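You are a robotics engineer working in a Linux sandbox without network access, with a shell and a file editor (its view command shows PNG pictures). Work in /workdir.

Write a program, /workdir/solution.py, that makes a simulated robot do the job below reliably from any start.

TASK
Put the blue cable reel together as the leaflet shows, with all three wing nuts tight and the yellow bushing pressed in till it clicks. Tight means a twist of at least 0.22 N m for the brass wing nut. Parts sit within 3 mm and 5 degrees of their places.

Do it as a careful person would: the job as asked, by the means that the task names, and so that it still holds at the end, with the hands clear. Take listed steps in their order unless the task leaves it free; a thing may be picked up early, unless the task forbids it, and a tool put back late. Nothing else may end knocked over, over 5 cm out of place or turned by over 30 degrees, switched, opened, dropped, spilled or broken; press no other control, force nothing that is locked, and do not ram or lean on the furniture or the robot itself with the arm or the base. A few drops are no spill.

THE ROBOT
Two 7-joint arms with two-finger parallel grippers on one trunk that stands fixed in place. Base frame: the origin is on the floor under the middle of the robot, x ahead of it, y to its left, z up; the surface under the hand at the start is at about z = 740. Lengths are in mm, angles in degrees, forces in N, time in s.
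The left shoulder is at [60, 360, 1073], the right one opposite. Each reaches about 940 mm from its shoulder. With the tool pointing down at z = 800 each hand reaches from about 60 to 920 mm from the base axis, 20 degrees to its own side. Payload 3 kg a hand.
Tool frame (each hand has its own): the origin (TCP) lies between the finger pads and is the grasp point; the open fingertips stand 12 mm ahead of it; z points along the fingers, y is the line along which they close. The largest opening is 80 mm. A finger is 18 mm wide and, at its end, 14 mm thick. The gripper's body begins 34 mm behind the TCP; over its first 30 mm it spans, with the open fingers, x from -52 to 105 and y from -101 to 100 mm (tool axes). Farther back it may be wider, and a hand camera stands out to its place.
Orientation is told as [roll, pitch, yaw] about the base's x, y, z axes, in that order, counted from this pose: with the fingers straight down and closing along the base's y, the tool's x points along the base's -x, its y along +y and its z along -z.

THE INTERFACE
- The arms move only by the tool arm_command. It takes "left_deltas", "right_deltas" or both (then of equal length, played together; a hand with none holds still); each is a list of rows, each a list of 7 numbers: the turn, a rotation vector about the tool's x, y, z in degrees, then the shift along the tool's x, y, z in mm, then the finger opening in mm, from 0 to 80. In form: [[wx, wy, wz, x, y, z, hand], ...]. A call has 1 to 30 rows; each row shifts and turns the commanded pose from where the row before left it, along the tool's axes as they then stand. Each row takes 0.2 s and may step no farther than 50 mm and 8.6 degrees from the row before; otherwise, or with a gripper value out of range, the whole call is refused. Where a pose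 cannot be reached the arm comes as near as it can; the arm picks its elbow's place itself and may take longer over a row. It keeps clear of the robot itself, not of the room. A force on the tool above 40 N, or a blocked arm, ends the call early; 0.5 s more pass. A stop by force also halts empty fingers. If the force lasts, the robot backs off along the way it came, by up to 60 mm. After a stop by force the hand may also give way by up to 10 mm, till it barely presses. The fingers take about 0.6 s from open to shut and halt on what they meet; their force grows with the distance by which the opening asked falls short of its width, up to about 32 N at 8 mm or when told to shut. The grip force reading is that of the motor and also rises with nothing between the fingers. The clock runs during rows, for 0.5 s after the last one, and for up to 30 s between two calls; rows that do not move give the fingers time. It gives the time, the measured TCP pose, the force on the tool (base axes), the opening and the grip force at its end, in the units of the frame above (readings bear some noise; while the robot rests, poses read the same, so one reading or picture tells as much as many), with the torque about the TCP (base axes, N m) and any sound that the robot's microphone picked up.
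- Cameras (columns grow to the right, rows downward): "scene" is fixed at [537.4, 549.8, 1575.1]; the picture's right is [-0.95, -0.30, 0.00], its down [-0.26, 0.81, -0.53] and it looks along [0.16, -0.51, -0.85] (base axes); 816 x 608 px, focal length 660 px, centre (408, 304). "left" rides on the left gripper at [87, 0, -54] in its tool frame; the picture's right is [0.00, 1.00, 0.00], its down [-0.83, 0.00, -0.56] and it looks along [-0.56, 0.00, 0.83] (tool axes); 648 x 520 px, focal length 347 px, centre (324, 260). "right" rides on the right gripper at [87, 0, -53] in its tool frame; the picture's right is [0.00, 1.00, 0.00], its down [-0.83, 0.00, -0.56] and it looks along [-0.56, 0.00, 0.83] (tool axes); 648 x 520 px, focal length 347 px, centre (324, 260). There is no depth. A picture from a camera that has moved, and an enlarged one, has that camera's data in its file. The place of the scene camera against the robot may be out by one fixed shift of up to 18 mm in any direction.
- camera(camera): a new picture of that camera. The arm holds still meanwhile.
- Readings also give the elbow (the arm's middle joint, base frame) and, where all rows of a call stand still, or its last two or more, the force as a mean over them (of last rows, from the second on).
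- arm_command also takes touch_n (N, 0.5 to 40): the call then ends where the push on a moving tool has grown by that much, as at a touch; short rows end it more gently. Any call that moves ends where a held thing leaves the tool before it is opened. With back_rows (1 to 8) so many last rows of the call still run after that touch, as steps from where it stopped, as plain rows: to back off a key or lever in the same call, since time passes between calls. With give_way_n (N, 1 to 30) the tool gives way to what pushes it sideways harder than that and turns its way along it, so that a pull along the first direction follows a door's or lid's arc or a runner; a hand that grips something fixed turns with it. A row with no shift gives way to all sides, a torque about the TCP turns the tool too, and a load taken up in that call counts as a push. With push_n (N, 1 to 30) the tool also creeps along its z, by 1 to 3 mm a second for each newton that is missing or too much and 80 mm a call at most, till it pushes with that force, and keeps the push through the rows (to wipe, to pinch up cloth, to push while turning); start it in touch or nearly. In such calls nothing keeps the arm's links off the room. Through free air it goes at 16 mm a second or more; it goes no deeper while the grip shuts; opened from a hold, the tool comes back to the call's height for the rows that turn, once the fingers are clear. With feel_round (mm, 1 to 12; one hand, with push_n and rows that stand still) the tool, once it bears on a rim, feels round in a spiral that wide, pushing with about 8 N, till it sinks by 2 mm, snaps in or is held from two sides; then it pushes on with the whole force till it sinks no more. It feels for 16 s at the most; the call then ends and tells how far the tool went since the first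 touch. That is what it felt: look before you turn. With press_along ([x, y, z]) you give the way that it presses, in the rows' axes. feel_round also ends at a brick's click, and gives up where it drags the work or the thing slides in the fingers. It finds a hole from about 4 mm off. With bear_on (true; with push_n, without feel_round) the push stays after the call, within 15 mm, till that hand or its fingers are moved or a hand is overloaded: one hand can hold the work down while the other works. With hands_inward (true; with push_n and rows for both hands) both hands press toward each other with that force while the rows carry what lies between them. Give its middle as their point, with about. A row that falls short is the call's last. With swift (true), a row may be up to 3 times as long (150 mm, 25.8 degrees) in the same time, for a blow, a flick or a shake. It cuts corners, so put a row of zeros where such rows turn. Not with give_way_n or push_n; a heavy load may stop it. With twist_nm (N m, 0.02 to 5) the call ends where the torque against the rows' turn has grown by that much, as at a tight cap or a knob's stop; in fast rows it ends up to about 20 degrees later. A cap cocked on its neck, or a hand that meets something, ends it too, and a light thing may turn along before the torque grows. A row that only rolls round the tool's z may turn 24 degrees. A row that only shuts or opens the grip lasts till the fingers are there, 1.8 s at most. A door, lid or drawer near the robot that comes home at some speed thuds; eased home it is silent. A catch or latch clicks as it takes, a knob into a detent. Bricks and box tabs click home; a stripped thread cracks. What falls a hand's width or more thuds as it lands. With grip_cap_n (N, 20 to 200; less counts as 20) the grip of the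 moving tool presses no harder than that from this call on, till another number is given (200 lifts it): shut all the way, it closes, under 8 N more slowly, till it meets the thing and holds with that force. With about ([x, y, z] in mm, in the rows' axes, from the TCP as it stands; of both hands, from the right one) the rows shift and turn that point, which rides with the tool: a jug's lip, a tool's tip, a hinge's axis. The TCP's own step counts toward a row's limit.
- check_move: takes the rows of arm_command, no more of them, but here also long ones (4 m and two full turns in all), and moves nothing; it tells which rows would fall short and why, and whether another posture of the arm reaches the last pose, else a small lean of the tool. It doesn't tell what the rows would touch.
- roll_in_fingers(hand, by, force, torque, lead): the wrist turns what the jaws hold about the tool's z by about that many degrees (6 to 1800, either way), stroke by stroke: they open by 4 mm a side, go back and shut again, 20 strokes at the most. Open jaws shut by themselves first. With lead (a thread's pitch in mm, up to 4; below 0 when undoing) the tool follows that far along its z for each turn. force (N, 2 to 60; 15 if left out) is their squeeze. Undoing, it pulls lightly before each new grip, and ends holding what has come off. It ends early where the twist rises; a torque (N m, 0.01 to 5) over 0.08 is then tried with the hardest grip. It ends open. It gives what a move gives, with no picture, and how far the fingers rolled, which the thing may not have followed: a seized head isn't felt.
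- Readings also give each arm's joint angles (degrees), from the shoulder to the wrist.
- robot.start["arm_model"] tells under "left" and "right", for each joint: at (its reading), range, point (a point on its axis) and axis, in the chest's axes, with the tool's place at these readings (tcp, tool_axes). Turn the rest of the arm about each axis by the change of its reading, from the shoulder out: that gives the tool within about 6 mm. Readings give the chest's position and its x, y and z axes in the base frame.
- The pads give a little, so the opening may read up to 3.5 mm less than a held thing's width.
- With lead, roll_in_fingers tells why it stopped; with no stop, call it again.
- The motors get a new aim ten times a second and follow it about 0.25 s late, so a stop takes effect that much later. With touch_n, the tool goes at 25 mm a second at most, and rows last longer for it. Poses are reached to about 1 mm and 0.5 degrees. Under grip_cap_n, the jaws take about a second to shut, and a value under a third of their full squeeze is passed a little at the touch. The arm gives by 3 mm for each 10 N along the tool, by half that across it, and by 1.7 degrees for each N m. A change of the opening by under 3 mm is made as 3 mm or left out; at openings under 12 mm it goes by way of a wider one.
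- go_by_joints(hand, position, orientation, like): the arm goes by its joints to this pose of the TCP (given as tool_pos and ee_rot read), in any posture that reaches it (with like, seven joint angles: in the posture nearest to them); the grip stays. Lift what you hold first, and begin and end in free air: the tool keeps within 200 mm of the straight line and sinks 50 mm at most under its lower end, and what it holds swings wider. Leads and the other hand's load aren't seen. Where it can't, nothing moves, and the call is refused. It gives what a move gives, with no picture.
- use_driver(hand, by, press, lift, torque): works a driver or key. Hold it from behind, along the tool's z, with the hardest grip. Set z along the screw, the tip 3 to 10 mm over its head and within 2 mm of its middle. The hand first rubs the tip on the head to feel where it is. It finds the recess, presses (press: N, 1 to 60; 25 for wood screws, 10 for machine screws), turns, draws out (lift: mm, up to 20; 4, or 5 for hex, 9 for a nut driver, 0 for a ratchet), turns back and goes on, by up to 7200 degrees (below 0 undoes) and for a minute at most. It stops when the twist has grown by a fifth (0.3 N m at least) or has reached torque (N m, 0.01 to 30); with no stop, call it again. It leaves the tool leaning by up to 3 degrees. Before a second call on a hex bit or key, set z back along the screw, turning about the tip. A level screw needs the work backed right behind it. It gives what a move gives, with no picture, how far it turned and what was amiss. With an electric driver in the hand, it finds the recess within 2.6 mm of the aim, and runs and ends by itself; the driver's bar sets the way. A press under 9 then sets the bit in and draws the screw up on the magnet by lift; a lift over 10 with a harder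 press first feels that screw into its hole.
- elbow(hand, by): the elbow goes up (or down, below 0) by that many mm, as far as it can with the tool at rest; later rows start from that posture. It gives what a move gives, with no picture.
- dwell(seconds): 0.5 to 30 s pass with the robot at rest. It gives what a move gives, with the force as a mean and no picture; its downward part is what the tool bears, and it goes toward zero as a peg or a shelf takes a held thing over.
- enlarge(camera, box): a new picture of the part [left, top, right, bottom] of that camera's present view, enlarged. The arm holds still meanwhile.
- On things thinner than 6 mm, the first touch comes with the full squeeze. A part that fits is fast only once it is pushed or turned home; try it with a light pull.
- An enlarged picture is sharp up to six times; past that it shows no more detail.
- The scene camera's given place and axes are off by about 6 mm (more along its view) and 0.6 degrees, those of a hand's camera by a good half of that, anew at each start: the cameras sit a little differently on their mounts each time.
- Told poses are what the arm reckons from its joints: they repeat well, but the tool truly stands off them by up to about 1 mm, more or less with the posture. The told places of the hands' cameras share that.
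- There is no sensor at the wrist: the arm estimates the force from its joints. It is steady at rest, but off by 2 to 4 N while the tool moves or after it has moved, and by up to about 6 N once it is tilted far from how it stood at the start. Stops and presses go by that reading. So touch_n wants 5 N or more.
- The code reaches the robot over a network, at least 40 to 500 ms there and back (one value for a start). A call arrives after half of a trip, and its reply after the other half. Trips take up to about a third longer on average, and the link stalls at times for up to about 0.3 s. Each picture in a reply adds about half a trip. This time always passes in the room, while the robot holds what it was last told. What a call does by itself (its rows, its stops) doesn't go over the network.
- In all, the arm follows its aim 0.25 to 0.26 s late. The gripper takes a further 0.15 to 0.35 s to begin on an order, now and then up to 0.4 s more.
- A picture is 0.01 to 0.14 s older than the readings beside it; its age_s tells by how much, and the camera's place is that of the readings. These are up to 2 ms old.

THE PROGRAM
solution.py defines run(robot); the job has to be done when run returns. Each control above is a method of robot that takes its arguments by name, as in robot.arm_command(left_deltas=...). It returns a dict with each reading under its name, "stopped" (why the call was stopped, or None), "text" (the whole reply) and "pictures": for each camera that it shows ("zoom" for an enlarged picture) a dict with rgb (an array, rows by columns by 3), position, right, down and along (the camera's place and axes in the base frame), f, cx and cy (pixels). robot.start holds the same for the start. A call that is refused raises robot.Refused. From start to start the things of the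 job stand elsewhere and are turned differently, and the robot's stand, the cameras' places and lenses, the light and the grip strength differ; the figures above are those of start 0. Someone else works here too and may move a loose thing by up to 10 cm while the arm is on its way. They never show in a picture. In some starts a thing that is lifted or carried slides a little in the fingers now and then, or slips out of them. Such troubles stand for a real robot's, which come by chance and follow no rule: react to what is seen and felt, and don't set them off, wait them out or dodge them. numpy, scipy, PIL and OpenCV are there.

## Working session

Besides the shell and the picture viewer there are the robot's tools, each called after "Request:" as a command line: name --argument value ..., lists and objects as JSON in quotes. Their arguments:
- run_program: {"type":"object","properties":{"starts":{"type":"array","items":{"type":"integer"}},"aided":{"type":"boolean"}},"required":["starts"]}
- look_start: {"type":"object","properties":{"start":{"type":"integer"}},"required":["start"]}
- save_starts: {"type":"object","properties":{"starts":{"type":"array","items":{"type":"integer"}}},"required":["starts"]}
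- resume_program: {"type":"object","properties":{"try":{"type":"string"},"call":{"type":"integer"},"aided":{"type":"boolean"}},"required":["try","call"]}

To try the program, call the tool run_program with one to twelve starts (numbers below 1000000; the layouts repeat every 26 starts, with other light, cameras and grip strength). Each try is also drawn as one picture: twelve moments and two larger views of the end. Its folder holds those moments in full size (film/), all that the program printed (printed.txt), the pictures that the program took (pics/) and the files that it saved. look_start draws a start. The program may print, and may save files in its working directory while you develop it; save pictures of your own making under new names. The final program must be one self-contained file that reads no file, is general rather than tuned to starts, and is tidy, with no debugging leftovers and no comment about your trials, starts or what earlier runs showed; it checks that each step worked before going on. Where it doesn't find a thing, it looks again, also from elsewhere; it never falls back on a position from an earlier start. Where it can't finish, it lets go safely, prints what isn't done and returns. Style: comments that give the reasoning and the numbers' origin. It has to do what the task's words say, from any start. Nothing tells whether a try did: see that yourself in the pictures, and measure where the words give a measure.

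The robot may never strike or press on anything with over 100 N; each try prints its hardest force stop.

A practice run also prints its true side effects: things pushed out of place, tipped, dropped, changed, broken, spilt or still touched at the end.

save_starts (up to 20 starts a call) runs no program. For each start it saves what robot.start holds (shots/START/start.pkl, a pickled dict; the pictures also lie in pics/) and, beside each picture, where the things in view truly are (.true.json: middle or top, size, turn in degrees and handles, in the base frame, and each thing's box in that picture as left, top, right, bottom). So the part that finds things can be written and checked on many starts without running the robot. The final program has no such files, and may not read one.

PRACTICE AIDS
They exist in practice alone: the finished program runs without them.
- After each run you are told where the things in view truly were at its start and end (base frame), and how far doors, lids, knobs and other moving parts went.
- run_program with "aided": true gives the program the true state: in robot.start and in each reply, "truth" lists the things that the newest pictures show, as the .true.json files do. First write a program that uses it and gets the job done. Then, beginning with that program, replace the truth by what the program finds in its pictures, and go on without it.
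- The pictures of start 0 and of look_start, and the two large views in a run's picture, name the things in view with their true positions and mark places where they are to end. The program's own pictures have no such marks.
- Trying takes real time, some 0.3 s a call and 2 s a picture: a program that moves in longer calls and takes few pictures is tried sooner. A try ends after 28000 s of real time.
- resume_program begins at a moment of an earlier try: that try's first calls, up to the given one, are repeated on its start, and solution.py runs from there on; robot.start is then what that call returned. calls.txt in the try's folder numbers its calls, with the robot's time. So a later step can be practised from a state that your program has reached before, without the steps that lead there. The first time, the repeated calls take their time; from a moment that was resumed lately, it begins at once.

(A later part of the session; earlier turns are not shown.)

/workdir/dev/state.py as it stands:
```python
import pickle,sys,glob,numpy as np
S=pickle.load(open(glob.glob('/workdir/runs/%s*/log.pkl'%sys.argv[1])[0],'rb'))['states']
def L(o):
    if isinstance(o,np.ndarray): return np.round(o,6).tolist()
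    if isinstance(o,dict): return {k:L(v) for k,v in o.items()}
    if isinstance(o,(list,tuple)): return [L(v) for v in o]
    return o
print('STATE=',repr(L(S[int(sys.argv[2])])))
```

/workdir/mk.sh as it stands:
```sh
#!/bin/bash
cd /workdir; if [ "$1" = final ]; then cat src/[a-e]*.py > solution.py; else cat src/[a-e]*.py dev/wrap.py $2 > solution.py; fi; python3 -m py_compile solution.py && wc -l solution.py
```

```bash
cd /workdir && sed -n 1,420p src/e_job.py
```

```text
# ---------------------------------------------------------------- ways to hold the parts

# pose: the tool in the part's frame; cost: how much worse than the plain hold; opening: to come
# with; width: what the gripper reads when it has the part.
Hold = collections.namedtuple("Hold", "pose cost opening width")

# Near the top, so that the fingertips stay over the neighbours that the part is set between.
PLAIN = {Tube: Hold(hand_pose(83 * UP, 0), 0, 56, 31.8),
         Stave: Hold(hand_pose(92 * UP, 90), 0, 30, 7.2),
         UpperFlange: Hold(hand_pose(29.5 * UP, 0), 0, 70, 44.8),
         Nut: Hold(hand_pose(15.5 * UP, 0), 0, 30, 13.6),
         Bushing: Hold(hand_pose(26 * UP, 0), 0, 64, 39.0)}


def fitting_holds(part):
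    """The holds from above in which a part can go into its place."""
    plain = PLAIN[part]
    if part is Stave:
        # Off the middle, or leaning, the hand gets to the back of the comb too.
        return [plain._replace(pose=nudge(*Stave.axis) @ nudge(rz=offset) @ nudge(*plain.pose[:3, 3] - Stave.axis, ry=across)
                               @ nudge(rz=yaw) @ DOWN @ nudge(ry=along), cost=3 * abs(offset) + 6 * abs(along) + 20 * abs(across))
                for yaw in (-90, 90) for offset in (0, -10, 10) for along in (0, -8, 8, -15, 15) for across in (0, -3, 3, -6, 6)]
    if part is Nut:
        # The pads hold the hub; the wings fit between them up to 30 degrees askew.
        return [plain._replace(pose=nudge(rz=yaw + askew) @ plain.pose, cost=10 * abs(askew))
                for yaw in (0, 180) for askew in (0, -18, 18)]
    return [plain._replace(pose=nudge(rz=yaw) @ plain.pose) for yaw in around(12)]


def all_holds(part):
    """Also the holds from the side, for a part that lies, leans or is hemmed in."""
    plain = PLAIN[part]
    # Lines along which the pads can close: middle, yaw, opening, width.
    pinches = {Tube: [(z * UP, yaw, plain.opening, plain.width) for z in (80, 60) for yaw in around(12)],
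               Stave: [((-5.4, 0, z), yaw, 80, 70.0) for z in (82, 60) for yaw in (0, 180)],
               UpperFlange: [],
               Nut: [(5 * UP, yaw, plain.opening, plain.width) for yaw in (0, 180, 20, 160, 200, 340)]
               + [(12 * UP, yaw, 52, 32.0) for yaw in (90, 270)],
               Bushing: [(16 * UP, yaw, plain.opening, plain.width) for yaw in around(24)]}[part]
    return fitting_holds(part) + [
        Hold(hand_pose(middle, yaw) @ nudge(ry=swing) @ nudge(z=-back), 50 + abs(swing) + 5 * back, opening, width)
        for middle, yaw, opening, width in pinches for back in (0, 3, 6, 9, 11.5, 14) if back < 7 or part is not Tube
        for swing in (0, -21, 21, -38, 38, -53, 53, -70, 70, -90, 90)]


def squared(held, hold):
    """A part's pose in the tool's frame once the pads have turned it flat to them and centred it."""
    normal = held[:3, :3] @ unit(heading(hold.pose[:3, 1]))
    held = nudge(0, 0, 0, *np.degrees(np.cross(normal, (0, 1, 0)))) @ held
    return nudge(y=-apply(held, hold.pose[:3, 3])[1]) @ held


def approach(part, hold):
    """How far back along its fingers the hand has to start, for the tips to be 6 mm short of the part."""
    points = apply(inv(hold.pose), cloud(part))
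    return FINGERTIP + 6 - points[abs(points[:, 0]) < 24, 2].min()


def about(point, angle):
    """A turn about the vertical through a point."""
    return nudge(*point) @ nudge(rz=angle) @ nudge(*-point)


# ---------------------------------------------------------------- the job

# The least share of a part's edges that has to be met in a picture. Wrong places meet about half.
SURE = {LowerFlange: 0.55, UpperFlange: 0.65, ClosedReel: 0.6, Tube: 0.6, Stave: 0.62, Nut: 0.45, Bushing: 0.5, Rod: 0.4}

# Seats in the lower flange's frame, measured on parts pushed into place.
SEATS = {Tube: [nudge(z=17, rz=yaw) for yaw in around(12)],
         Stave: [nudge(z=8, rz=yaw) @ nudge(*-Stave.axis) for yaw in around(6) + 30],
         UpperFlange: [nudge(z=96, rz=yaw) for yaw in around(3)],
         Nut: [nudge(*rod[:2], 111) for rod in LowerFlange.rods],
         Bushing: [nudge(z=115, rz=yaw) for yaw in around(12)]}


class Thing:
    def __init__(self, part, pose):
        self.part, self.pose = part, pose


class Assembly:
    def __init__(self, robot):
        self.left, self.right = self.arms = Arm(robot, "left"), Arm(robot, "right")
        self.reel = None        # pose of the lower flange
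        self.fitted = []        # (part, pose in the lower flange's frame) of all that is in place
        self.loose = []         # the things on the table

    # ---- what is where

    def arm_on(self, side):
        """The hand on the side with that sign of y, with the other one out of its way."""
        arm, other = self.arms if side > 0 else self.arms[::-1]
        if other.pose[1, 3] * other.outward < 390 or other.pose[2, 3] < 990:
            other.park()
        return arm

    def on_reel(self):
        return [(part, self.reel @ pose) for part, pose in self.fitted]

    def obstacles(self, but=None):
        return ([(LowerFlange, self.reel)] + self.on_reel()
                + [(thing.part, thing.pose) for thing in self.loose if thing is not but])

    def things(self, part):
        return [thing for thing in self.loose if thing.part is part]

    def seats(self, part):
        return [pose for kind, pose in self.fitted if kind is part]

    def free_seats(self, part):
        return [seat for seat in SEATS[part] if all(apart(seat, taken) > 30 for taken in self.seats(part))]

    def look_round(self, arm, place):
        """Two pictures of the table round a place: from the robot's side, and from the arm's own."""
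        views = []
        for yaw, back in ((0, 110), (-80 * arm.outward, 130)):
            arm.travel(arm.within_reach(hand_pose((*(place - back * unit(yaw)[:2]), 1015), yaw), 60), grip=80)
            views.append(arm.look())
        return views

    @staticmethod
    def detect(part, views, count):
        """Up to count standing parts of a kind, the surest first."""
        floor = TABLE + 8 * (part is Stave)     # the comb's base is 8 mm thick
        found = []
        if part in (Nut, Bushing):
            guesses = distinct([spot for view in views for spot in yellow_spots(view, part)], 10)
        else:
            guesses = scan(part, views, floor, count + (1 if part.radius > 100 else 3))
        for guess in guesses:
            # Each picture is fitted on its own, as the cameras need not be calibrated yet. From
            # afar a model is too small to tell anything.
            near = sorted((view for view in views if apart(view.pose, guess) < 300 + part.radius * 1.5
                           and len(view.visible_edges(part, guess)) > 40), key=lambda view: apart(view.pose, guess))
            fits = [locate(part, view, guess, 10, 6 if part is Stave else 180) for view in near[:3]]
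            if fits:
                fits.sort(key=lambda item: -item[1])
                found.append((fits[0][0], np.mean([share for _, share in fits[:2]])))
        found.sort(key=lambda item: -item[1])
        return distinct([pose for pose, share in found if share > SURE[part]], part.radius)[:count]

    def survey(self):
        """Finds all parts, looking from more places for as long as one is missing."""
        wanted = {LowerFlange: 1, UpperFlange: 1, Tube: 1, Stave: 6, Nut: 3, Bushing: 1}
        found = {part: [] for part in wanted}
        views = []
        for x, y in ((710, 230), (780, 120), (720, 350)):
            for side in (-1, 1):
                views += self.look_round(self.arm_on(side), np.array([x, side * y]))
            found = {part: found[part] if len(found[part]) == count else self.detect(part, views, count)
                     for part, count in wanted.items()}
            missing = [part.name for part, count in wanted.items() if len(found[part]) < count]
            if not missing:
                break
        else:
            raise Stuck("could not find every " + ", ".join(missing))
        self.reel = found.pop(LowerFlange)[0]
        self.loose = [Thing(part, pose) for part, poses in found.items() for pose in poses]
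        middle = np.mean(found[Stave], 0)
        self.loose.append(Thing(Comb, upright(middle[:3, 3] - 4 * middle[:3, 0], TABLE, heading(middle[:3, 0]))))
        self.stave_side = np.sign(middle[1, 3])

    def find_again(self, thing):
        """Looks for a thing that is not where it was; others of its kind do not count."""
        arm = self.arm_on(thing.pose[1, 3])
        others = [pose for part, pose in self.obstacles(thing) if part is thing.part]
        views = []
        for shift in ((0, 0), (70, 0), (0, 120), (0, -120)):
            views += self.look_round(arm, thing.pose[:2, 3] + shift)
            for pose in self.detect(thing.part, views, len(others) + 1):
                if all(apart(pose, other) > 20 for other in others):
                    thing.pose = pose
                    return
        raise Stuck(f"lost the {thing.part.name}")

    def top_flange(self):
        """The flange by which the reel is seen from above, and its pose in the reel's frame."""
        return (ClosedReel, self.seats(UpperFlange)[0]) if self.seats(UpperFlange) else (LowerFlange, np.eye(4))

    def see_reel(self, view, close=False):
        """Updates the reel's pose from a picture. False if it is not about where it was.

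        From close by too little of it is seen to search for it; then it is only trimmed.
        """
        part, local = self.top_flange()
        others = ([item for item in self.on_reel() if item[0] is not UpperFlange]
                  + [(thing.part, thing.pose) for thing in self.loose if apart(thing.pose, self.reel) < 170])
        if close:
            pose, share = fit(part, view, self.reel @ local, (0.5, 0.5, 0.3, 0, 0, 0.1), others)
        else:
            pose, share = locate(part, view, self.reel @ local, 12, 15, others)
        if share > SURE[part]:
            self.reel = at_height(pose @ inv(local), TABLE)
        return share > SURE[part] - 0.2 * close

    def look_at_reel(self, arm, yaw=0.0, z=975.0):
        """Finds the reel anew from above, also if it has been moved."""
        for _ in range(3):
            arm.travel(arm.within_reach(hand_pose((*(self.reel[:3, 3] - 40 * unit(yaw))[:2], z), yaw)))
            view = arm.look()
            if self.see_reel(view):
                return view
            part, local = self.top_flange()
            for guess in scan(part, [view], TABLE + local[2, 3], 2):
                if apart(guess, self.reel) < 150:
                    yaw_before = heading((self.reel @ local)[:3, 0])
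                    pose = locate(part, view, guess @ nudge(rz=yaw_before), 12)[0]
                    self.reel = at_height(pose @ inv(local), TABLE)
                    break
            z += 25
        raise Stuck("lost sight of the reel")

    def check_reel(self, arm):
        """Looks whether the parts on top are within the task's 3 mm and 5 degrees; any other is loose again."""
        doubtful = self.fitted[-1:] if self.seats(UpperFlange) else self.fitted
        for yaw in (0, -70 * arm.outward, -140 * arm.outward):
            view = self.look_at_reel(arm, yaw)
            doubtful = [item for item in doubtful if not self.is_seated(view, *item)]
            if not doubtful:
                return
        self.fitted = [item for item in self.fitted if all(item is not other for other in doubtful)]
        strays = [Thing(part, self.reel @ seat) for part, seat in doubtful]
        self.loose += strays
        for thing in strays:
            self.find_again(thing)

    def is_seated(self, view, part, seat):
        part, goal = ClosedReel if part is UpperFlange else part, self.reel @ seat
        others = [item for item in self.on_reel() if apart(item[1], goal) > 1]
        pose, share = fit(part, view, goal, (2, 2, 2, 1.5, 1.5, 2 if part.symmetry else 0), others)
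        miss = inv(goal) @ pose
        return share > SURE[part] and norm(miss[:3, 3]) < 3 and norm(turn_of(miss)) < 4

    # ---- getting ready

    def best_place(self):
        """Where the reel is in reach of both hands and leaves the most room round the other parts."""
        room = {Nut: 115, Bushing: 75}      # from the rim, for the hand's body beside them
        outlines = [apply(thing.pose, cloud(thing.part)[:2000])[:, :2] for thing in self.loose]

        def cost(place):
            # The farthest wing nut stands some 40 mm beyond the middle.
            total = sum(3 * max(apart(place, arm.shoulder) - (REACH - 50), 0) for arm in self.arms) + 0.1 * apart(place, self.reel)
            way = np.linspace(self.reel[:2, 3], place[:2, 3], 6)
            for thing, points in zip(self.loose, outlines):
                if thing is not self.left.thing and thing is not self.right.thing:
                    gaps = norm(points[:, None] - way, axis=2).min(0) - LowerFlange.radius
                    total += 50 * max(min(15, gaps[0] - 2) - gaps.min(), 0)
                    total += max(room.get(thing.part, -100) - apart(place, thing.pose) + LowerFlange.radius, 0) / 2
            return total

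        # No nearer than x = 670, where the arms still have room to work side by side.
        return min((upright((x, y), TABLE) for x in range(670, 810, 6) for y in range(-60, 81, 6)), key=cost)

    def draw_reel_near(self):
        """Slides the lower flange into the hands' common reach by one of its rods."""
        arm = self.arm_on(self.stave_side)
        for _ in range(3):
            self.look_at_reel(arm)
            shift = (self.best_place() - self.reel)[:3, 3]
            if norm(shift) < 12:
                return
            # Drawn by the leading rod, the flange follows without turning.
            rod = max(apply(self.reel, LowerFlange.rods), key=lambda rod: rod @ shift)
            yaw = heading(rod - self.reel[:3, 3])
            tool = min((hand_pose(rod + 100 * UP, yaw + flip) for flip in (0, 180)), key=lambda t: abs(arm.wrist(t)))
            arm.travel(at_height(tool, TABLE + 150), grip=36)
            before = self.reel
            if not self.see_reel(arm.look()):
                continue
            tool = self.reel @ inv(before) @ tool
            arm.go(at_height(tool, TABLE + 150))
            if not arm.move(tool, step=8, touch_n=8)["stopped"]:
                arm.set_grip(0)
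                if arm.width > 3:
                    arm.move(nudge(*shift) @ arm.aim, step=8, touch_n=12)
                    self.reel = nudge(*(arm.pose - tool)[:2, 3]) @ self.reel
                arm.set_grip(30)
        self.look_at_reel(arm)

    def calibrate_cameras(self):
        for side in (-self.stave_side, self.stave_side):
            arm = self.arm_on(side)
            views = [self.look_at_reel(arm, yaw * arm.outward, z) for yaw, z in ((55, 950), (-25, 975), (-110, 930), (-190, 960))]
            self.reel, share = calibrate(views, self.reel)
            if share < SURE[LowerFlange]:
                raise Stuck(f"the {arm.side} camera's pictures do not agree")

    # ---- taking a part

    def choose_hold(self, arm, thing, holds, targets):
        """The best hold that is clear and in reach where the thing is and at one of the targets, and that target."""
        obstacles = self.obstacles(thing)

        def strain(tool):
            stretch, wrist = arm.stretch(tool), abs(arm.wrist(tool))
            if stretch > 12 or wrist > 170 or tool[2, 2] > -0.5:
                return np.inf
            return 10 * max(stretch + 8, 0) + wrist / 5 + 5 * max(wrist - 145, 0)

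        @functools.lru_cache(None)
        def can_take(index):
            hold = holds[index]
            tool = thing.pose @ hold.pose
            hover = tool @ nudge(z=-approach(thing.part, hold) - 12)
            return all(is_clear(nudge(z=z) @ pose, hold.opening, obstacles) for z in (0, 40, 80) for pose in (tool, hover))

        ranked = []
        for index, hold in enumerate(holds):
            tool = thing.pose @ hold.pose
            if is_clear(tool, hold.opening, ()) and (first := hold.cost + strain(tool)) < np.inf:
                ranked += [(first + strain(target @ hold.pose), index, target) for target in targets]
        tries = 0
        for cost, index, target in sorted(ranked, key=lambda item: item[0]):
            hold = holds[index]
            if cost < np.inf and tries < 40 and can_take(index) and is_clear(target @ hold.pose, hold.width + 10, obstacles, 1):
                tools = [pose @ hold.pose for pose in (thing.pose, target)]
                if arm.reaches(*[at_height(tool, z) for tool in tools for z in (CRUISE, tool[2, 3], CRUISE)]):
                    return hold, target
                tries += 1
        return None, None

    def grip(self, arm, thing, hold):
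        """Looks closely, grips the thing and lifts it off."""
        part, back = thing.part, approach(thing.part, hold)
        arm.travel(thing.pose @ hold.pose @ nudge(z=-back - 12), grip=hold.opening)
        view, pose = arm.look(), thing.pose
        if tilt(pose) < 2:
            pose, share = locate(part, view, pose, 12, 16)
        if tilt(thing.pose) >= 2 or part is Stave:      # a stave may lean in the comb
            pose, share = fit(part, view, pose, (1, 1, 0.3, 0.3, 1.5, 2 if part.symmetry else 0))
        tool = pose @ hold.pose
        if share < SURE[part] or not is_clear(nudge(z=1) @ tool, hold.opening, self.obstacles(thing), 1):
            raise Astray(thing)
        thing.pose = pose
        arm.go(tool @ nudge(z=-back))
        arm.move(tool, step=5, rest=1, touch_n=8)
        if norm((arm.pose - tool)[:3, 3]) < 3:
            arm.set_grip(0)
            if abs(arm.width - hold.width) < 3.5:
                arm.thing, arm.hold, arm.held = thing, hold, squared(inv(arm.pose) @ pose, hold)
                arm.go(nudge(z=6) @ arm.aim, step=3)
                return
            arm.set_grip(hold.opening)
        arm.go(tool @ nudge(z=-back))
        raise Astray(thing)

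    def free_spots(self, arm, thing):
        """Places on this arm's side of the table with room all round, the best first."""
        outlines = [(apply(pose, cloud(part)[:2000])[:, :2], 130 if part is LowerFlange else 60) for part, pose in self.obstacles(thing)]

        def cost(place):
            gaps = [norm(points - place[:2, 3], axis=1).min() - thing.part.radius - room for points, room in outlines]
            return apart(place, thing.pose) - 10 * min(*gaps, 0) + 10 * max(apart(place, arm.shoulder) - REACH + 40, 0)

        near = int(570 + max(thing.part.radius, thing.part.height / 3))
        return distinct(sorted((upright((x, y * arm.outward), TABLE) for x in range(near, 860, 15) for y in range(60, 480, 15)), key=cost), 70)[:3]

    def set_down(self, arm, pose):
        """Carries what is held to a pose on the table, lowers it by touch and lets go."""
        arm.carry(pose, self.obstacles(arm.thing))
        tool = pose @ inv(arm.held)
        arm.move(nudge(z=12) @ tool, step=10, touch_n=8)
        arm.move(nudge(z=-12) @ tool, step=3, touch_n=6)
        back = approach(arm.thing.part, arm.hold)
        arm.set_grip(arm.hold.opening)
        arm.go(arm.aim @ nudge(z=-back), step=10)

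    def stand_free(self, thing):
        """Takes a thing that lies or is hemmed in, and stands it where there is room."""
        for side in (thing.pose[1, 3], -thing.pose[1, 3]):
            arm = self.arm_on(side)
            targets = [spot @ nudge(rz=yaw) for spot in self.free_spots(arm, thing) for yaw in around(12)]
            hold, target = self.choose_hold(arm, thing, all_holds(thing.part), targets)
            if hold:
                self.grip(arm, thing, hold)
                self.set_down(arm, target)
                return
        raise Stuck(f"no way to grip the {thing.part.name}")

    def take(self, side, thing, seats):
        """Picks a thing up so that it can go to one of the seats. Returns the arm and that seat."""
        for _ in range(3):
            arm = self.arm_on(side)
            hold, target = self.choose_hold(arm, thing, fitting_holds(thing.part), [self.reel @ seat for seat in seats])
            if hold:
                self.grip(arm, thing, hold)
                return arm, inv(self.reel) @ target
            self.stand_free(thing)
            self.find_again(thing)
        raise Stuck(f"no way to grip the {thing.part.name}")

    def recover(self, thing):
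        """Frees the hand and finds the thing anew."""
        for arm in self.arms:
            if arm.thing:
                foot = apply(thing.pose, cloud(thing.part))[:, 2].min()
                self.set_down(arm, nudge(*(self.free_spots(arm, thing)[0] - at_height(thing.pose, foot))[:3, 3]) @ thing.pose)
        self.find_again(thing)

    # ---- putting a part in its place

    @staticmethod
    def see_held(arm):
        """A picture, in which the held part is found: it can slide and swing between the pads."""
        view, part, tool = arm.look(), arm.thing.part, arm.pose
        if abs(arm.width - arm.hold.width) > 4:
            raise Astray(arm.thing)
        spin = 2 if part.symmetry else 0
        pose, share = fit(part, view, tool @ arm.held, (0.5, 0.3, 0.5, 0.3, 0.7, spin), frame=tool)
        seeds = [tool @ nudge(ry=swing) @ arm.held for swing in range(-16, 17, 2)]
        rough = search(part, view, seeds, grid(10, 1, tool[:3, [0, 2]].T))
        slid, slid_share = fit(part, view, rough, (3, 0.7, 3, 0.7, 3, spin), frame=tool)
        if max(share, slid_share) > 0.4:
            arm.thing.pose = slid if slid_share > share + 0.06 else pose
            arm.held = inv(tool) @ arm.thing.pose
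        return view

    def bring(self, arm, wait):
```

```bash
cd /workdir && sed -n 421,900p src/e_job.py; cat dev/wrap.py dev/res.sh
```

```text
        """Carries the held part to a pose in the reel's frame and looks at both. Returns the picture."""
        for _ in range(3):
            if apart(arm.thing.pose, self.reel @ wait) > 25:
                arm.carry(self.reel @ wait, self.obstacles(arm.thing))
            arm.move(self.reel @ wait @ inv(arm.held), step=10, rest=2, touch_n=8)
            view = self.see_held(arm)
            # The upper flange hides the reel, which was looked at just before it was fetched.
            if arm.thing.part is UpperFlange or self.see_reel(view, close=True):
                return view
            self.look_at_reel(arm)
        raise Stuck("lost sight of the reel")

    def lower(self, arm, seat, entry, touch):
        """Lowers the held part by touch from entry mm over its seat. Returns how high it stays."""
        tool = self.reel @ seat @ inv(arm.held)
        for goal in (at_height(tool, max(arm.aim[2, 3], tool[2, 3] + entry + 6)), nudge(z=entry + 3) @ tool, nudge(z=-4) @ tool):
            if arm.move(goal, step=4, rest=1, touch_n=touch)["stopped"]:
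                break
        return (arm.pose - tool)[2, 3]

    def insert(self, arm, seat, wait, entry, touch=6):
        """Sets the held part in its seat. wait: where to look at both; entry: the height at which they meet."""
        for shift in [(0, 0), (0, 0), *1.3 * unit(around(4))[:, :2]]:
            self.bring(arm, seat @ wait)
            if abs(self.lower(arm, seat @ nudge(*shift), entry, touch)) < 2.5:
                return
            arm.go(nudge(z=wait[2, 3]) @ at_height(arm.aim, (self.reel @ seat @ inv(arm.held))[2, 3]), step=6)
        raise Astray(arm.thing)

    def let_go(self, arm, seat):
        """Opens just enough to keep off the neighbours."""
        self.loose.remove(arm.thing)
        self.fitted.append((arm.thing.part, seat))
        arm.set_grip(arm.width + 12)
        arm.go(nudge(z=22) @ arm.aim, step=8)

    # ---- the leaflet's steps

    def fit_tube(self):
        tube = self.things(Tube)[0]
        arm, seat = self.take(tube.pose[1, 3], tube, SEATS[Tube])
        # The spigot stands 13 mm proud of the tube's seat.
        self.insert(arm, seat, nudge(z=21), 13)
        self.let_go(arm, seat)
        self.check_reel(arm)

    def next_slot(self, also_taken=()):
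        """A free slot beside the staves that are in, and the turn that makes it face the comb."""
        taken = [*self.seats(Stave), *also_taken]
        free = [slot for slot in SEATS[Stave] if all(apart(slot, other) > 30 for other in taken)]
        beside = [slot for slot in free if any(apart(slot, other) < 80 for other in taken)] or free
        return min(((slot, wrap(60 * self.stave_side - heading((self.reel @ slot)[:3, 0]))) for slot in beside),
                   key=lambda item: abs(item[1] - 20 * self.stave_side * bool(also_taken)), default=(None, None))

    def fit_stave(self):
        """Each stave goes in beside the last, so the leaflet's three neighbours come first."""
        slot, _ = self.next_slot()
        stave = min(self.things(Stave), key=lambda thing: apart(thing.pose, self.reel) + 3 * tilt(thing.pose))
        arm, slot = self.take(self.stave_side, stave, [slot])
        # It comes in from outside, where its slanting sides leave room, 9 mm over the groove's floor.
        self.insert(arm, slot, nudge(x=20, z=17), 9)
        # By the stave, the reel is turned until the next slot faces the comb. After the last one, two
        # rods are turned to the side that has two wing nuts.
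        turn = self.next_slot([slot])[1]
        if turn is None:
            side = np.sign(np.median([nut.pose[1, 3] for nut in self.things(Nut)]))
            turn = wrap(-90 * side - heading(self.reel[:3, 0]), 120)
        shift = (self.best_place() - self.reel)[:3, 3]
        shift *= 15 / max(norm(shift), 15)
        moves = [nudge(*shift * part) @ about(self.reel[:3, 3], np.clip(turn, -75, 75) * part) for part in np.arange(1, 13) / 12]
        tool = arm.pose
        if arm.reaches(moves[-1] @ tool):
            arm.move(*[move @ tool for move in moves], touch_n=14)
            self.reel = upright((arm.pose @ inv(tool) @ self.reel)[:3, 3], TABLE, heading((arm.pose @ inv(tool) @ self.reel)[:3, 0]))
        self.let_go(arm, slot)
        self.check_reel(arm)

    def fit_upper_flange(self):
        flange = self.things(UpperFlange)[0]
        self.look_at_reel(self.arm_on(flange.pose[1, 3]))
        arm, seat = self.take(flange.pose[1, 3], flange, SEATS[UpperFlange])
        # The rods' tips meet its underside 19 mm before it seats.
        self.insert(arm, seat, nudge(z=32), 20, touch=8)
        self.let_go(arm, seat)
        self.check_reel(arm)

    def hold_reel(self, holder, rod):
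        """Presses the reel down with shut fingers, leaning away from the hand that turns a nut."""
        centre = at_height(self.reel, TABLE + 111)[:3, 3]       # on the upper flange's plate
        # At least 130 degrees round from the rod the two hands clear each other.
        angles = [angle for angle in around(36) if abs(wrap(angle - heading(rod - centre))) >= 130]
        for angle in sorted(angles, key=lambda angle: abs(wrap(angle - 95 * holder.outward))):
            tool = hand_pose(centre + 96 * unit(angle) + 14 * UP, angle + 180, 38 * unit(angle + 90))
            outside = nudge(*60 * unit(angle)) @ at_height(tool, 975)
            if holder.reaches(outside, tool):
                holder.travel(outside, grip=0)
                holder.go(nudge(z=12) @ tool, rest=1)
                if holder.move(nudge(z=-12) @ tool, step=3, touch_n=6)["stopped"]:
                    holder.move(rest=4, push_n=10, bear_on=True, press_along=(-holder.pose[2, :3]).tolist())
                    return outside
        raise Stuck("the other hand cannot hold the reel")

    def start_nut(self, arm, seat):
        """Sets the held nut on its rod, whose tip then reaches 5 mm into it, and gives it half a turn."""
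        for _ in range(4):
            view = self.bring(arm, nudge(z=26) @ seat)
            goal = at_height(self.reel @ seat, TABLE)
            rod, share = locate(Rod, view, goal, 4, 0, [(Nut, arm.thing.pose)])
            here = inv(self.reel) @ nudge(*(rod - goal)[:2, 3] * (share > SURE[Rod])) @ self.reel @ seat
            if self.lower(arm, here, 11, 5) > 9:
                arm.move(rest=3, push_n=4, feel_round=2)
            if 3 < (arm.thing.pose - self.reel @ seat)[2, 3] < 9:
                # A light push lets the thread catch.
                arm.move(*[about(arm.thing.pose[:3, 3], -angle) @ arm.aim for angle in range(30, 181, 30)], push_n=3)
                return
            arm.go(nudge(z=20) @ arm.aim, step=6)
        raise Astray(arm.thing)

    def screw_down(self, arm, holder, rod, first):
        """Turns a started nut clockwise, in strokes from the yaw first, until it is tight. Returns its yaw.

        The thread has a pitch of 1 mm and takes some twelve half turns. Past the seat the twist grows
        by 0.003 N m a degree.
        """
        def over(turned, lift=0.0):
            # The fingertips follow the hub down, and stay 5 mm over the flange.
            return hand_pose((*rod[:2], TABLE + max(133.5 - 0.5 * stroke, 130) + lift), first - turned)

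        def wind_back(turned, to):
            # Lifted 18 mm, the fingertips pass over the wings.
            arm.move(over(turned), over(turned, 18), over(to, 18), over(to, 6), over(to), turn=22)
            if (arm.pose - over(to))[2, 3] > 3.5:
                raise Stuck("the fingers land on a wing nut")

        # While the nut runs free, the fingers stand astride its hub and push the wings, which lag 36
        # degrees behind. At the seat the wings start to press the jaws apart.
        stroke, turned = 0, 180
        arm.set_grip(22)
        arm.go(over(turned), grip=18)
        while arm.squeeze < 3:
            stroke += 1
            if stroke > 18:
                raise Stuck("a wing nut does not come down on its thread")
            wind_back(turned - 20, 0)
            for turned in (210,) if stroke < 9 else (90, 150, 210):
                arm.move(over(turned), turn=22)
                if arm.squeeze >= 3:
                    break

        # The rest is done with the jaws shut and the reel held. The twist reading scatters by 0.1 N m
        # and more, so it is taken to 0.4 N m; by then the nut must also have gone 70 degrees further.
        turned, to_go = turned - 36, 70
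        arm.set_grip(24)
        arm.go(over(turned))
        outside = self.hold_reel(holder, rod)
        for _ in range(5):
            arm.set_grip(0)
            stopped = arm.move(over(210), turn=6, twist_nm=0.4)["stopped"]
            reached = wrap(first - yaw_and_lean(arm.pose)[0] - 105) + 105
            if stopped and reached < turned + to_go:
                reached = min(turned + to_go, 210)
                arm.move(over(reached), turn=6)
            to_go -= reached - turned
            arm.set_grip(24)
            if stopped and to_go < 1:
                arm.rise()
                holder.go(nudge(z=15) @ holder.aim, outside)
                return first - reached
            turned = reached - 190
            wind_back(reached, turned)
        raise Stuck("a wing nut does not get tight")

    def fit_nut(self):
        seat = min(self.free_seats(Nut), key=lambda seat: (self.reel @ seat)[1, 3])
        nut = min(self.things(Nut), key=lambda thing: thing.pose[1, 3])
        side = (self.reel @ seat - self.reel)[1, 3]
        self.look_at_reel(self.arm_on(side))
        # Over these strokes the camera stays on the side away from the other hand.
        first = 95 - 90 * np.sign(side)
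        arm, seat = self.take(side, nut, [seat @ nudge(rz=first + 6 + flip - heading(self.reel[:3, 0])) for flip in (0, 180)])
        if abs(wrap(yaw_and_lean(self.reel @ seat @ arm.hold.pose)[0] - first)) > 90:
            seat = seat @ nudge(rz=180)
        self.start_nut(arm, seat)
        wings = self.screw_down(arm, self.arms[arm is self.left], nut.pose[:3, 3], first)
        self.loose.remove(nut)
        self.fitted.append((Nut, seat @ nudge(rz=wings - first)))

    def fit_bushing(self):
        bushing = self.things(Bushing)[0]
        self.look_at_reel(self.arm_on(bushing.pose[1, 3]))
        arm, seat = self.take(bushing.pose[1, 3], bushing, SEATS[Bushing])
        # Set in the collar it rests 1 mm over its seat, with its cap 12 mm over its foot.
        self.insert(arm, nudge(z=1) @ seat, nudge(z=22), 11)
        arm.set_grip(arm.width + 12)
        # Opened by 22 mm, the fingertips bear on the cap on both sides of its bore.
        tool = hand_pose(apply(self.reel @ seat, (Bushing.height + FINGERTIP) * UP), yaw_and_lean(arm.pose)[0])
        arm.go(nudge(z=10) @ tool, step=6)
        arm.set_grip(22)
        rest = arm.force[2]
        heard = arm.move(nudge(z=-6) @ tool, step=2, touch_n=6)["text"]
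        # The arm gives by 3 mm for each 10 N, so each step adds 5 N.
        while not re.search("snap|click", heard) and arm.force[2] - rest < 36 and arm.aim[2, 3] > tool[2, 3] - 16:
            heard += arm.move(nudge(z=-1.5) @ arm.aim, rest=1)["text"]
        arm.rise()
        if not re.search("snap|click", heard):
            raise Astray(bushing)
        self.loose.remove(bushing)
        self.fitted.append((Bushing, seat))

    def remaining(self):
        """The parts still to be fitted, in the leaflet's order, each with its step."""
        order = ((Tube, 1, self.fit_tube), (Stave, 6, self.fit_stave), (UpperFlange, 1, self.fit_upper_flange),
                 (Nut, 3, self.fit_nut), (Bushing, 1, self.fit_bushing))
        return [(part, step) for part, count, step in order for _ in range(count - len(self.seats(part)))]

    def assemble(self):
        self.survey()
        self.draw_reel_near()
        self.calibrate_cameras()
        astray = None
        for _ in range(30):     # twelve parts, and room for mishaps
            try:
                if astray:
                    self.recover(astray)
                    astray = None
                if not self.remaining():
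                    return
                self.remaining()[0][1]()
            except Astray as mishap:
                astray = mishap.thing
        raise Stuck("too many mishaps")


def run(robot):
    job = Assembly(robot)
    try:
        job.assemble()
        print("The reel is together.")
    except Stuck as reason:
        print(f"Stopped: {reason}. Not fitted: {', '.join(part.name for part, _ in job.remaining())}.")
    for arm in job.arms:
        arm.park()


# ================= DEV WRAPPER =================
import pickle as _pk, sys as _sys, traceback as _tb, time as _time
np.set_printoptions(precision=1,suppress=True,linewidth=220)
_LOG=open('log.txt','w'); _print=print
def _log(*a): _print(*a,file=_LOG,flush=True)
def print(*a): _print(*a); _log(*a)
_T0=_time.time()
_S=dict(n=0,truth={},views=[],fits=[])
_NAMES={'lower flange':'lower reel flange','upper flange':'upper reel flange','axle tube':'axle tube','stave':'barrel stave','wing nut':'brass wing nut','bushing':'axle bushing'}
def _d(T): return '%s y%.1f t%.1f'%(T[:3,3],heading(T[:3,0]),tilt(T))
def _who(k=2):
    f=_sys._getframe(k); out=[]
    while f and len(out)<2:
        n=f.f_code.co_name
        if n not in('move','go','command','set_grip','rise','travel','<listcomp>','<lambda>','w','look','<genexpr>') and not n.startswith('_'): out.append(n)
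        f=f.f_back
    return '<'.join(out)
class _Robot:
    def __init__(s,r): s.r=r; s.start=r.start; s.Refused=r.Refused
    def __getattr__(s,name):
        def w(**kw):
            r=getattr(s.r,name)(**kw); _S['n']+=1; _S['last']=r
            if name=='camera': _S['truth']=r.get('truth',[])
            if name=='check_move' and 'fall short' in r['text']: _log(_S['n'],'check',r['text'][:170].replace('\n',' '))
            return r
        return w
_cmd=Arm.command
def _command(s,rows,**kw):
    r=_cmd(s,rows,**kw)
    extra=[l for l in r['text'].split('\n') if not l.startswith(('t:','left_','right_','chest','left joints','right joints'))]
    y,l=yaw_and_lean(s.pose)
    if 'thud' in r['text'] or 'left the tool' in r['text']: _print('DROP',_S['n'],_who(),s.pose[:3,3])
    extra=[e.replace('the force on the tool changed by as much as was asked','touch').replace('; the commanded pose is now the measured one','') for e in extra]
    _log(_S['n'],s.side[0],_who(),s.pose[:3,3],'y%.1f l%.1f'%(y,norm(l)),'f',s.force,'m%.2f'%r[s.side+'_ft_torque'][2],'w',s.width,'g',s.squeeze,'q7 %d'%r[s.side+'_joint angles'][6],'t%d r%d'%(r['t'],_time.time()-_T0),' '.join(extra)[:260])
    return r
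Arm.command=_command
_look=Arm.look
def _lk(s):
    v=_look(s); v.n=_S['n']; v.truth=_S['truth']
    _S['views'].append(dict(n=v.n,side=s.side,tool=v.tool,opening=v.opening,truth=v.truth,who=_who(),mount=s.mount)); return v
Arm.look=_lk
def _err(part,T,v):
    ts=[t for t in getattr(v,'truth',[]) if t['name']==_NAMES.get(part.name)]
    if not ts: return ''
    c=apply(T,np.array([-3.9 if part is Stave else 0,0,part.height/2])); t=min(ts,key=lambda t:norm(c-t['centre']))
    ye=wrap(heading(T[:3,0])-t['yaw']-(90 if part is Stave else 0),part.symmetry) if part.symmetry else 0
    return 'ERR %s y%.1f truetilt %s'%(c-t['centre'],ye,t.get('tilt'))
_fit=fit
def fit(part,view,pose,sigma,others=(),frame=None):
    T,sh=_fit(part,view,pose,sigma,others,frame); who=_who(); views=[view]
    if _S['fits'] and _S['fits'][-1]['views']==[view.n] and abs(_S['fits'][-1]['T']-T).max()<.3: return T,sh
    _S['fits'].append(dict(part=part.name,views=[v.n for v in views],T=T,T0=pose,share=sh,who=who,others=[(p.name,q) for p,q in others]))
    if 'detect' not in who: _log('    fit',who,part.name,[v.n for v in views],'%.2f'%sh,_d(T),_err(part,T,views[-1]),('inhand %s %s'%((inv(frame)@T)[:3,3],turn_of(inv(frame)@T@inv(pose)@frame)) if frame is not None else ''))
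    return T,sh
_cal=calibrate
def calibrate(views,pose):
    T,sh=_cal(views,pose); m=views[0].arm.mount
    _log('    CAL',views[0].arm.side,'%.2f'%sh,m[:3,3],np.round(turn_of(m),2).tolist(),_d(T),_err(LowerFlange,T,views[-1])); _S['mount_'+views[0].arm.side]=m
    return T,sh
_run=run
def _save(job,name):
    _S.setdefault('states',{})[_S['n']]=dict(name=name,reel=job.reel,fitted=[(p.name,q) for p,q in job.fitted],loose=[(t.part.name,t.pose) for t in job.loose],mounts=[a.mount for a in job.arms],grips=[a.grip for a in job.arms],extra={k:v for k,v in vars(job).items() if k=='stave_side'})
    _log('== STATE',_S['n'],name)
def _load(job,st):
    P={p.name:p for p in(LowerFlange,UpperFlange,Tube,Stave,Nut,Bushing,Comb)}
    job.reel=np.array(st['reel']); job.fitted=[(P[p],np.array(q)) for p,q in st['fitted']]; job.loose=[Thing(P[p],np.array(q)) for p,q in st['loose']]
    for a,m,g in zip(job.arms,st['mounts'],st['grips']): a.mount=np.array(m); a.doubt=.3; a.grip=g; _S['mount_'+a.side]=a.mount
    for k,v in st['extra'].items(): setattr(job,k,v)
for _n in('calibrate_cameras','fit_tube','fit_stave','fit_upper_flange','fit_nut','fit_bushing','recover'):
    def _mk(f,n=_n):
        def g(s,*a):
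            try: r=f(s,*a)
            except Astray as e:
                _log('!! ASTRAY',n,e,_d(e.thing.pose),'line',[x.name for x in _tb.extract_tb(e.__traceback__)][1:]); _print('astray',_S['n'],n,e); _save(s,'astray %d'%s.loose.index(e.thing)); raise
            _save(s,n); return r
        g.__name__='_g'; return g
    setattr(Assembly,_n,_mk(getattr(Assembly,_n)))
def _resume(robot,st):
    job=Assembly(robot); _load(job,st)
    job.survey=job.draw_reel_near=job.calibrate_cameras=lambda: None
    return job
def _truth(arm,*names):
    v=arm.look(); _log('   TRUE',[(t['name'][-5:],t['centre'],t['yaw'],t.get('tilt')) for t in v.truth if any(n in t['name'] for n in names)]); return v
_sg=Arm.set_grip
def _set_grip(s,o):
    _sg(s,o)
    if o==24 and globals().get('TRUTH'): _truth(s,'wing nut','upper')
Arm.set_grip=_set_grip
def run(robot):
    try: globals().get('experiment',_run)(_Robot(robot))
    except Exception: print(_tb.format_exc()[-700:])
    _S.pop('last',None); _pk.dump(_S,open('log.pkl','wb'))
#!/bin/bash
# res.sh RUN CALL [extra python]: builds a solution that goes on from a saved state
cd /workdir; (python3 dev/state.py $1 $2; echo "$3"; cat <<'E2'
def experiment(robot):
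    job=_resume(robot,STATE)
    if STATE['name'].startswith('astray'): job.recover(job.loose[int(STATE['name'].split()[1])])
    globals()['Assembly']=lambda r: job
    _run(robot)
E2
) > /tmp/x.py; ./mk.sh dev /tmp/x.py
```

```bash
cd /workdir && ls runs | tail -5; ls runs/027_start4; head -3 runs/027_start4/calls.txt; sed -n 218,226p runs/027_start4/calls.txt; tail -3 runs/027_start4/calls.txt; grep -n "STATE" runs/027_start4/log.txt; awk '/STATE 199/{f=1} f' runs/027_start4/log.txt | cut -c1-220 | head -60; cat dev/state.py
```

```text
023_start4
024_start4
025_start4
026_start4
027_start4
calls.txt
film
film.png
log.pkl
log.txt
pics
printed.txt
solution.py
1 1.4 s arm_command
2 1.5 s camera
3 4.5 s arm_command
218 376.7 s arm_command
219 377.5 s arm_command
220 380.0 s arm_command
221 380.1 s camera
222 381.2 s arm_command
223 381.3 s camera
224 381.9 s check_move
225 384.6 s arm_command
226 386.2 s arm_command
470 866.5 s camera
471 869.8 s arm_command
472 870.8 s arm_command
67:== STATE 65 fit_nut
137:== STATE 133 fit_nut
204:== STATE 199 fit_nut
241:== STATE 232 astray 0
== STATE 199 fit_nut
200 l park<arm_on [482.7 401.8 999.5] y-0.3 l0.2 f [0.5 0.8 1.4] m0.04 w 24.4 g 0.0 q7 -6 t793 r1238 
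201 r look_at_reel<fit_bushing [665.4 -13.1 974.1] y0.1 l0.1 f [ 1.   2.5 -0.4] m-0.11 w 0.0 g 33.1 q7 31 t797 r1240 
    fit locate<see_reel upper flange [202] 0.11 [704.9 -11.9 836. ] y31.3 t0.0 ERR [  2.9 -10.9   0.5] y16.3 truetilt 0 
    fit locate<see_reel upper flange [202] 0.82 [701.    0.  835.5] y15.5 t0.0 ERR [-1.  1.  0.] y0.5 truetilt 0 
204 r grip<take [ 597.6 -175.9  930.5] y60.2 l0.0 f [-0.1  2.2  0.5] m-0.15 w 64.1 g 0.1 q7 -39 t800 r1243 
205 r grip<take [ 597.1 -176.   792.9] y60.1 l0.0 f [-0.3  0.9  0.7] m-0.08 w 64.1 g 0.1 q7 -35 t801 r1243 
    fit locate<grip bushing [206] 0.80 [ 593.7 -175.1  739.9] y-0.0 t0.0 ERR [-0.3  1.9 -0.1] y0.0 truetilt 0 
207 r grip<take [ 593.8 -175.3  780.8] y60.2 l0.0 f [0.1 1.9 2.5] m-0.04 w 64.1 g 0.1 q7 -35 t802 r1245 
208 r grip<take [ 593.7 -174.8  766.7] y60.2 l0.0 f [-1.3  2.3  3.2] m-0.08 w 64.1 g 0.0 q7 -34 t804 r1245 
209 r grip<take [ 593.7 -174.8  766.8] y60.2 l0.0 f [-1.3  2.3  3.4] m-0.08 w 40.3 g 42.8 q7 -34 t806 r1247 
210 r grip<take [ 593.9 -174.7  772. ] y60.2 l0.0 f [ 0.3  1.7 -0.6] m-0.15 w 40.3 g 43.2 q7 -35 t807 r1248 
211 r carry<bring [701.8   0.7 903.5] y75.4 l0.1 f [-0.9 -0.5  2.5] m-0.22 w 40.3 g 43.1 q7 -40 t813 r1254 
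212 r bring<insert [701.7   0.1 905.3] y75.4 l0.0 f [-0.3 -0.2  1.2] m-0.25 w 40.3 g 43.2 q7 -40 t814 r1256 
    fit see_held<bring bushing [213] 0.35 [701.5   0.1 878.6] y15.4 t0.1 ERR [ 0.5  1.1 -0.4] y0.0 truetilt 0 inhand [ 0.1  0.2 26.7] [-0.  -0.1  0. ]
    fit see_held<bring bushing [213] 0.98 [700.1  -0.2 879. ] y15.4 t0.4 ERR [-0.9  0.8  0. ] y0.0 truetilt 0 inhand [ 0.7  1.5 26.3] [-0.3  0.3 -0. ]
    fit see_reel<bring upper flange [213] 0.68 [700.5   0.4 835.5] y15.5 t0.0 ERR [-1.5  1.4  0. ] y0.5 truetilt 0 
214 r lower<insert [702.5   0.5 905.2] y75.4 l0.4 f [-0.7 -1.1  1.4] m-0.14 w 40.3 g 43.2 q7 -40 t815 r1258 
215 r lower<insert [702.5   0.6 897.3] y75.4 l0.5 f [-1.2  0.5  2.5] m-0.17 w 40.3 g 43.0 q7 -40 t817 r1259 
216 r lower<insert [702.4   0.6 882.7] y75.4 l0.4 f [-1.5 -0.7  1.1] m-0.10 w 40.3 g 42.7 q7 -40 t818 r1263 stopped in row 6 (right hand): touch; the commanded pose now lies on the row's line, as far along as the tool go
217 r fit_bushing<g [702.4   0.6 882.7] y75.4 l0.4 f [-1.3 -0.7  1.1] m-0.10 w 52.2 g 0.2 q7 -40 t820 r1267 
218 r fit_bushing<g [700.8   0.4 900.1] y75.4 l0.0 f [ 1.3  0.7 -0.2] m-0.17 w 52.2 g 0.0 q7 -40 t822 r1268 
219 r fit_bushing<g [700.8   0.7 900.7] y75.4 l0.0 f [ 0.9  0.8 -0.2] m-0.18 w 22.3 g 0.1 q7 -40 t823 r1269 
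220 r fit_bushing<g [701.1   0.9 890.5] y75.4 l0.0 f [0.5 0.9 4. ] m-0.09 w 22.3 g 0.1 q7 -40 t825 r1272 stopped in row 7 (right hand): touch; the commanded pose now lies on the row's line, as far along as the tool got
221 r fit_bushing<g [700.8   0.9 890.4] y75.4 l0.0 f [0.3 1.7 6.2] m-0.17 w 22.3 g 0.1 q7 -40 t826 r1276 
222 r fit_bushing<g [701.    1.  890.4] y75.4 l0.1 f [-0.2  1.5  7.7] m-0.17 w 22.3 g 0.0 q7 -40 t828 r1281 
223 r fit_bushing<g [700.8   0.9 890.4] y75.4 l0.1 f [1.3 2.  9.1] m-0.18 w 22.3 g 0.0 q7 -40 t829 r1286 
224 r fit_bushing<g [700.9   1.  890.4] y75.4 l0.2 f [ 0.7  1.2 12.2] m-0.17 w 22.3 g 0.1 q7 -40 t830 r1290 
225 r fit_bushing<g [700.9   1.  890.3] y75.3 l0.2 f [ 0.2  0.9 13.6] m-0.18 w 22.3 g 0.0 q7 -40 t831 r1293 
226 r fit_bushing<g [701.    1.  890.3] y75.3 l0.2 f [-0.9  0.1 16.9] m-0.19 w 22.3 g 0.1 q7 -40 t832 r1297 
227 r fit_bushing<g [701.1   1.  890.3] y75.3 l0.2 f [-1.7 -0.3 18.6] m-0.18 w 22.3 g 0.0 q7 -40 t833 r1301 
228 r fit_bushing<g [701.1   1.1 890.2] y75.3 l0.4 f [-3.  -1.2 21.8] m-0.19 w 22.3 g 0.0 q7 -40 t834 r1304 
229 r fit_bushing<g [701.2   1.1 890.2] y75.3 l0.4 f [-3.7 -1.6 23.5] m-0.18 w 22.3 g 0.0 q7 -40 t835 r1308 
230 r fit_bushing<g [701.2   1.1 890.1] y75.3 l0.4 f [-5.2 -2.4 26.7] m-0.20 w 22.3 g 0.0 q7 -40 t836 r1312 
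231 r fit_bushing<g [701.3   1.2 890.1] y75.3 l0.4 f [-5.9 -2.8 28.5] m-0.20 w 22.3 g 0.1 q7 -40 t837 r1315 
232 r fit_bushing<g [700.6   0.2 929.7] y75.3 l0.0 f [1.8 3.2 1. ] m0.02 w 22.3 g 0.1 q7 -40 t838 r1318 
!! ASTRAY fit_bushing bushing [701.    0.3 856.4] y15.4 t0.1 line ['fit_bushing']
== STATE 232 astray 0
233 r park<arm_on [ 479.1 -400.4 1000.2] y0.1 l0.3 f [1.1 3.7 0.3] m-0.06 w 22.3 g 0.1 q7 -4 t841 r1320 
234 l look_round<find_again [ 589.    -1.2 1014.2] y-0.4 l0.2 f [-0.3  0.7  0.8] m0.01 w 80.0 g 0.2 q7 39 t844 r1321 
236 l look_round<find_again [ 678.7  128.5 1015.4] y-80.3 l0.2 f [ 0.1 -0.2  0.3] m0.03 w 80.0 g 0.0 q7 -52 t847 r1324 
238 l look_round<find_again [ 660.6    0.3 1015.3] y-0.1 l0.1 f [ 0.8 -0.4  0.9] m0.01 w 80.0 g 0.0 q7 35 t850 r1327 
240 l look_round<find_again [ 749.   128.3 1015.7] y-80.1 l0.2 f [-1.4  0.3  0.1] m-0.06 w 80.0 g 0.0 q7 -52 t853 r1329 
242 l look_round<find_again [ 590.1  120.8 1014.3] y-0.0 l0.4 f [-0.1  1.   1. ] m0.10 w 80.0 g 0.1 q7 27 t857 r1332 
244 l look_round<find_again [ 678.3  248.2 1015.1] y-80.0 l0.1 f [-0.3  0.   1.8] m0.05 w 80.0 g 0.1 q7 -64 t860 r1334 
246 l look_round<find_again [ 590.7 -120.3 1015. ] y-0.2 l0.1 f [ 0.9 -0.4  0.5] m0.08 w 80.0 g 0.0 q7 48 t863 r1336 
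248 l look_round<find_again [ 678.7    8.8 1015.6] y-80.1 l0.2 f [1.1 0.3 1. ] m0.02 w 80.0 g 0.0 q7 -41 t866 r1339 
Stopped: lost the bushing. Not fitted: bushing.
250 l park<run [479.4 399.8 999.8] y0.3 l0.2 f [0.3 0.  0.3] m-0.09 w 80.0 g 0.0 q7 -9 t869 r1341 
251 r park<run [ 480.2 -400.1 1000.2] y0.2 l0.2 f [-1.8  2.2  2.6] m-0.16 w 22.3 g 0.1 q7 -4 t870 r1342 
import pickle,sys,glob,numpy as np
S=pickle.load(open(glob.glob('/workdir/runs/%s*/log.pkl'%sys.argv[1])[0],'rb'))['states']
def L(o):
    if isinstance(o,np.ndarray): return np.round(o,6).tolist()
    if isinstance(o,dict): return {k:L(v) for k,v in o.items()}
    if isinstance(o,(list,tuple)): return [L(v) for v in o]
    return o
print('STATE=',repr(L(S[int(sys.argv[2])])))
```

```bash
cd /workdir && grep -l snap runs/*/log.txt runs/*/printed.txt 2>/dev/null; for f in $(grep -l snap runs/*/log.txt runs/*/printed.txt 2>/dev/null); do echo $f; grep -n -B14 -A4 snap $f | cut -c1-260; done | head -80; sed -n 415,425p runs/027_start4/calls.txt
```

```text
runs/012_start0/printed.txt
runs/012_start0/printed.txt
70-r go at [669.9  -1.7 920. ] [0.0, 0.3, -39.8] err [0.9 0.3 0. ] f [-0.9  0.3  0. ] m [-0.14, -0.05, 0.01] w 38.1 32.6 q7 68.1 t 285.5 
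71-r go at [668.8  -2.3 898.5] [0.0, 0.3, -39.8] err [-0.2 -0.3  0.5] f [1.7 2.5 0.3] m [-0.28, 0.17, 0.13] w 38.1 32.0 q7 68.0 t 287.5 
72-r go at [669.1  -1.7 882.5] [0.1, 0.1, -39.8] err [ 0.1  0.3 17.5] f [ 1.1 -0.3  1.2] m [0.04, 0.0, 0.16] w 38.1 31.9 q7 68.1 t 290.8 ["stopped in row 9 (right hand): the force on the tool changed by as much as was asked; the commanded pose now lies on the 
73-[{'name': 'axle bushing', 'centre': [670.0, -2.0, 867.0], 'size': [42.0, 42.0, 22.0], 'yaw': -106.0, 'tilt': 1, 'foot_top_z': [856.0, 879.0]}]
74-r go at [669.1  -1.7 882.5] [0.2, 0.1, -39.8] err [0. 0. 0.] f [ 1.7 -0.2  0.1] m [0.01, 0.02, 0.16] w 70.3 0.1 q7 68.1 t 293.2 
75-r go at [668.4  -2.3 922.4] [0.2, 0.1, -39.8] err [-0.7 -0.6 -0.1] f [ 1.2  0.1 -0.6] m [-0.03, -0.04, 0.16] w 70.3 0.1 q7 68.3 t 294.6 
76-[{'name': 'axle bushing', 'centre': [670.0, -2.0, 867.0], 'size': [42.0, 42.0, 22.0], 'yaw': -106.0, 'tilt': 0, 'foot_top_z': [856.0, 878.0]}]
77-r go at [668.4  -2.3 922.1] [0.2, 0.1, -40.3] err [-0.5 -0.4 -0.4] f [ 0.7  1.5 -0.7] m [-0.17, -0.07, 0.18] w 0.0 23.3 q7 68.7 t 296.7 
78-r go at [668.9  -2.3 891.7] [0.1, 0.1, -40.3] err [-0.1 -0.3 21.7] f [1.3 0.6 1.5] m [-0.13, 0.06, 0.17] w 22.0 0.0 q7 68.6 t 299.9 ["stopped in row 12 (right hand): the force on the tool changed by as much as was asked; the commanded pose now lies on the r
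79-r go at [669.   -2.2 891.6] [0.2, 0.0, -40.3] err [0.1 0.1 1.4] f [0.6 0.  4.6] m [-0.12, 0.1, 0.15] w 22.0 0.2 q7 68.6 t 301.1 
80-r go at [669.1  -2.1 891.6] [0.2, 0.0, -40.3] err [0.2 0.2 2.9] f [-0.1 -0.4  6.4] m [-0.12, 0.12, 0.16] w 22.0 0.0 q7 68.6 t 302.2 
81-r go at [669.2  -2.  891.6] [0.2, 0.0, -40.3] err [0.3 0.3 4.4] f [-0.8 -0.8  8.1] m [-0.15, 0.11, 0.14] w 22.0 0.6 q7 68.6 t 303.4 
82-r go at [669.3  -1.9 891.5] [0.2, 0.0, -40.3] err [0.4 0.4 5.8] f [-2.1 -1.5 11.5] m [-0.16, 0.15, 0.16] w 22.0 0.6 q7 68.6 t 304.5 
83-r go at [669.2  -1.9 891.4] [0.4, -0.1, -40.3] err [0.3 0.4 7.2] f [-0.6 -1.  12.6] m [-0.16, 0.12, 0.16] w 22.0 0.1 q7 68.6 t 305.6 
84:r go at [668.9  -1.7 890.6] [0.2, 0.0, -40.3] err [0.  0.6 7.9] f [-1.6 -1.2 14.7] m [-0.31, 0.2, 0.14] w 22.4 1.4 q7 68.7 t 306.8 ['heard: snap']
85-r go at [669.   -1.5 890.6] [0.1, 0.0, -40.4] err [0.1 0.8 9.4] f [-3.7 -1.9 16.6] m [-0.32, 0.19, 0.11] w 22.4 1.4 q7 68.7 t 307.9 
86-r go at [669.1  -1.5 890.6] [0.2, 0.0, -40.4] err [ 0.2  0.8 10.9] f [-2.4 -0.1 19.2] m [-0.34, 0.26, 0.13] w 22.4 1.8 q7 68.7 t 309.1 
87-r go at [669.2  -1.4 890.6] [0.2, 0.0, -40.4] err [ 0.3  0.9 12.4] f [-3.1 -0.4 20.9] m [-0.36, 0.26, 0.12] w 22.4 2.0 q7 68.7 t 310.2 
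88-r go at [669.3  -1.3 890.6] [0.2, 0.0, -40.4] err [ 0.4  1.  13.9] f [-4.2 -1.  24.4] m [-0.37, 0.31, 0.12] w 22.4 1.9 q7 68.7 t 311.4 
415 783.5 s arm_command
416 785.7 s arm_command
417 787.1 s arm_command
418 787.3 s camera
419 788.4 s arm_command
420 789.8 s arm_command
421 793.9 s arm_command
422 797.1 s arm_command
423 797.2 s camera
424 797.8 s check_move
425 800.2 s arm_command
```

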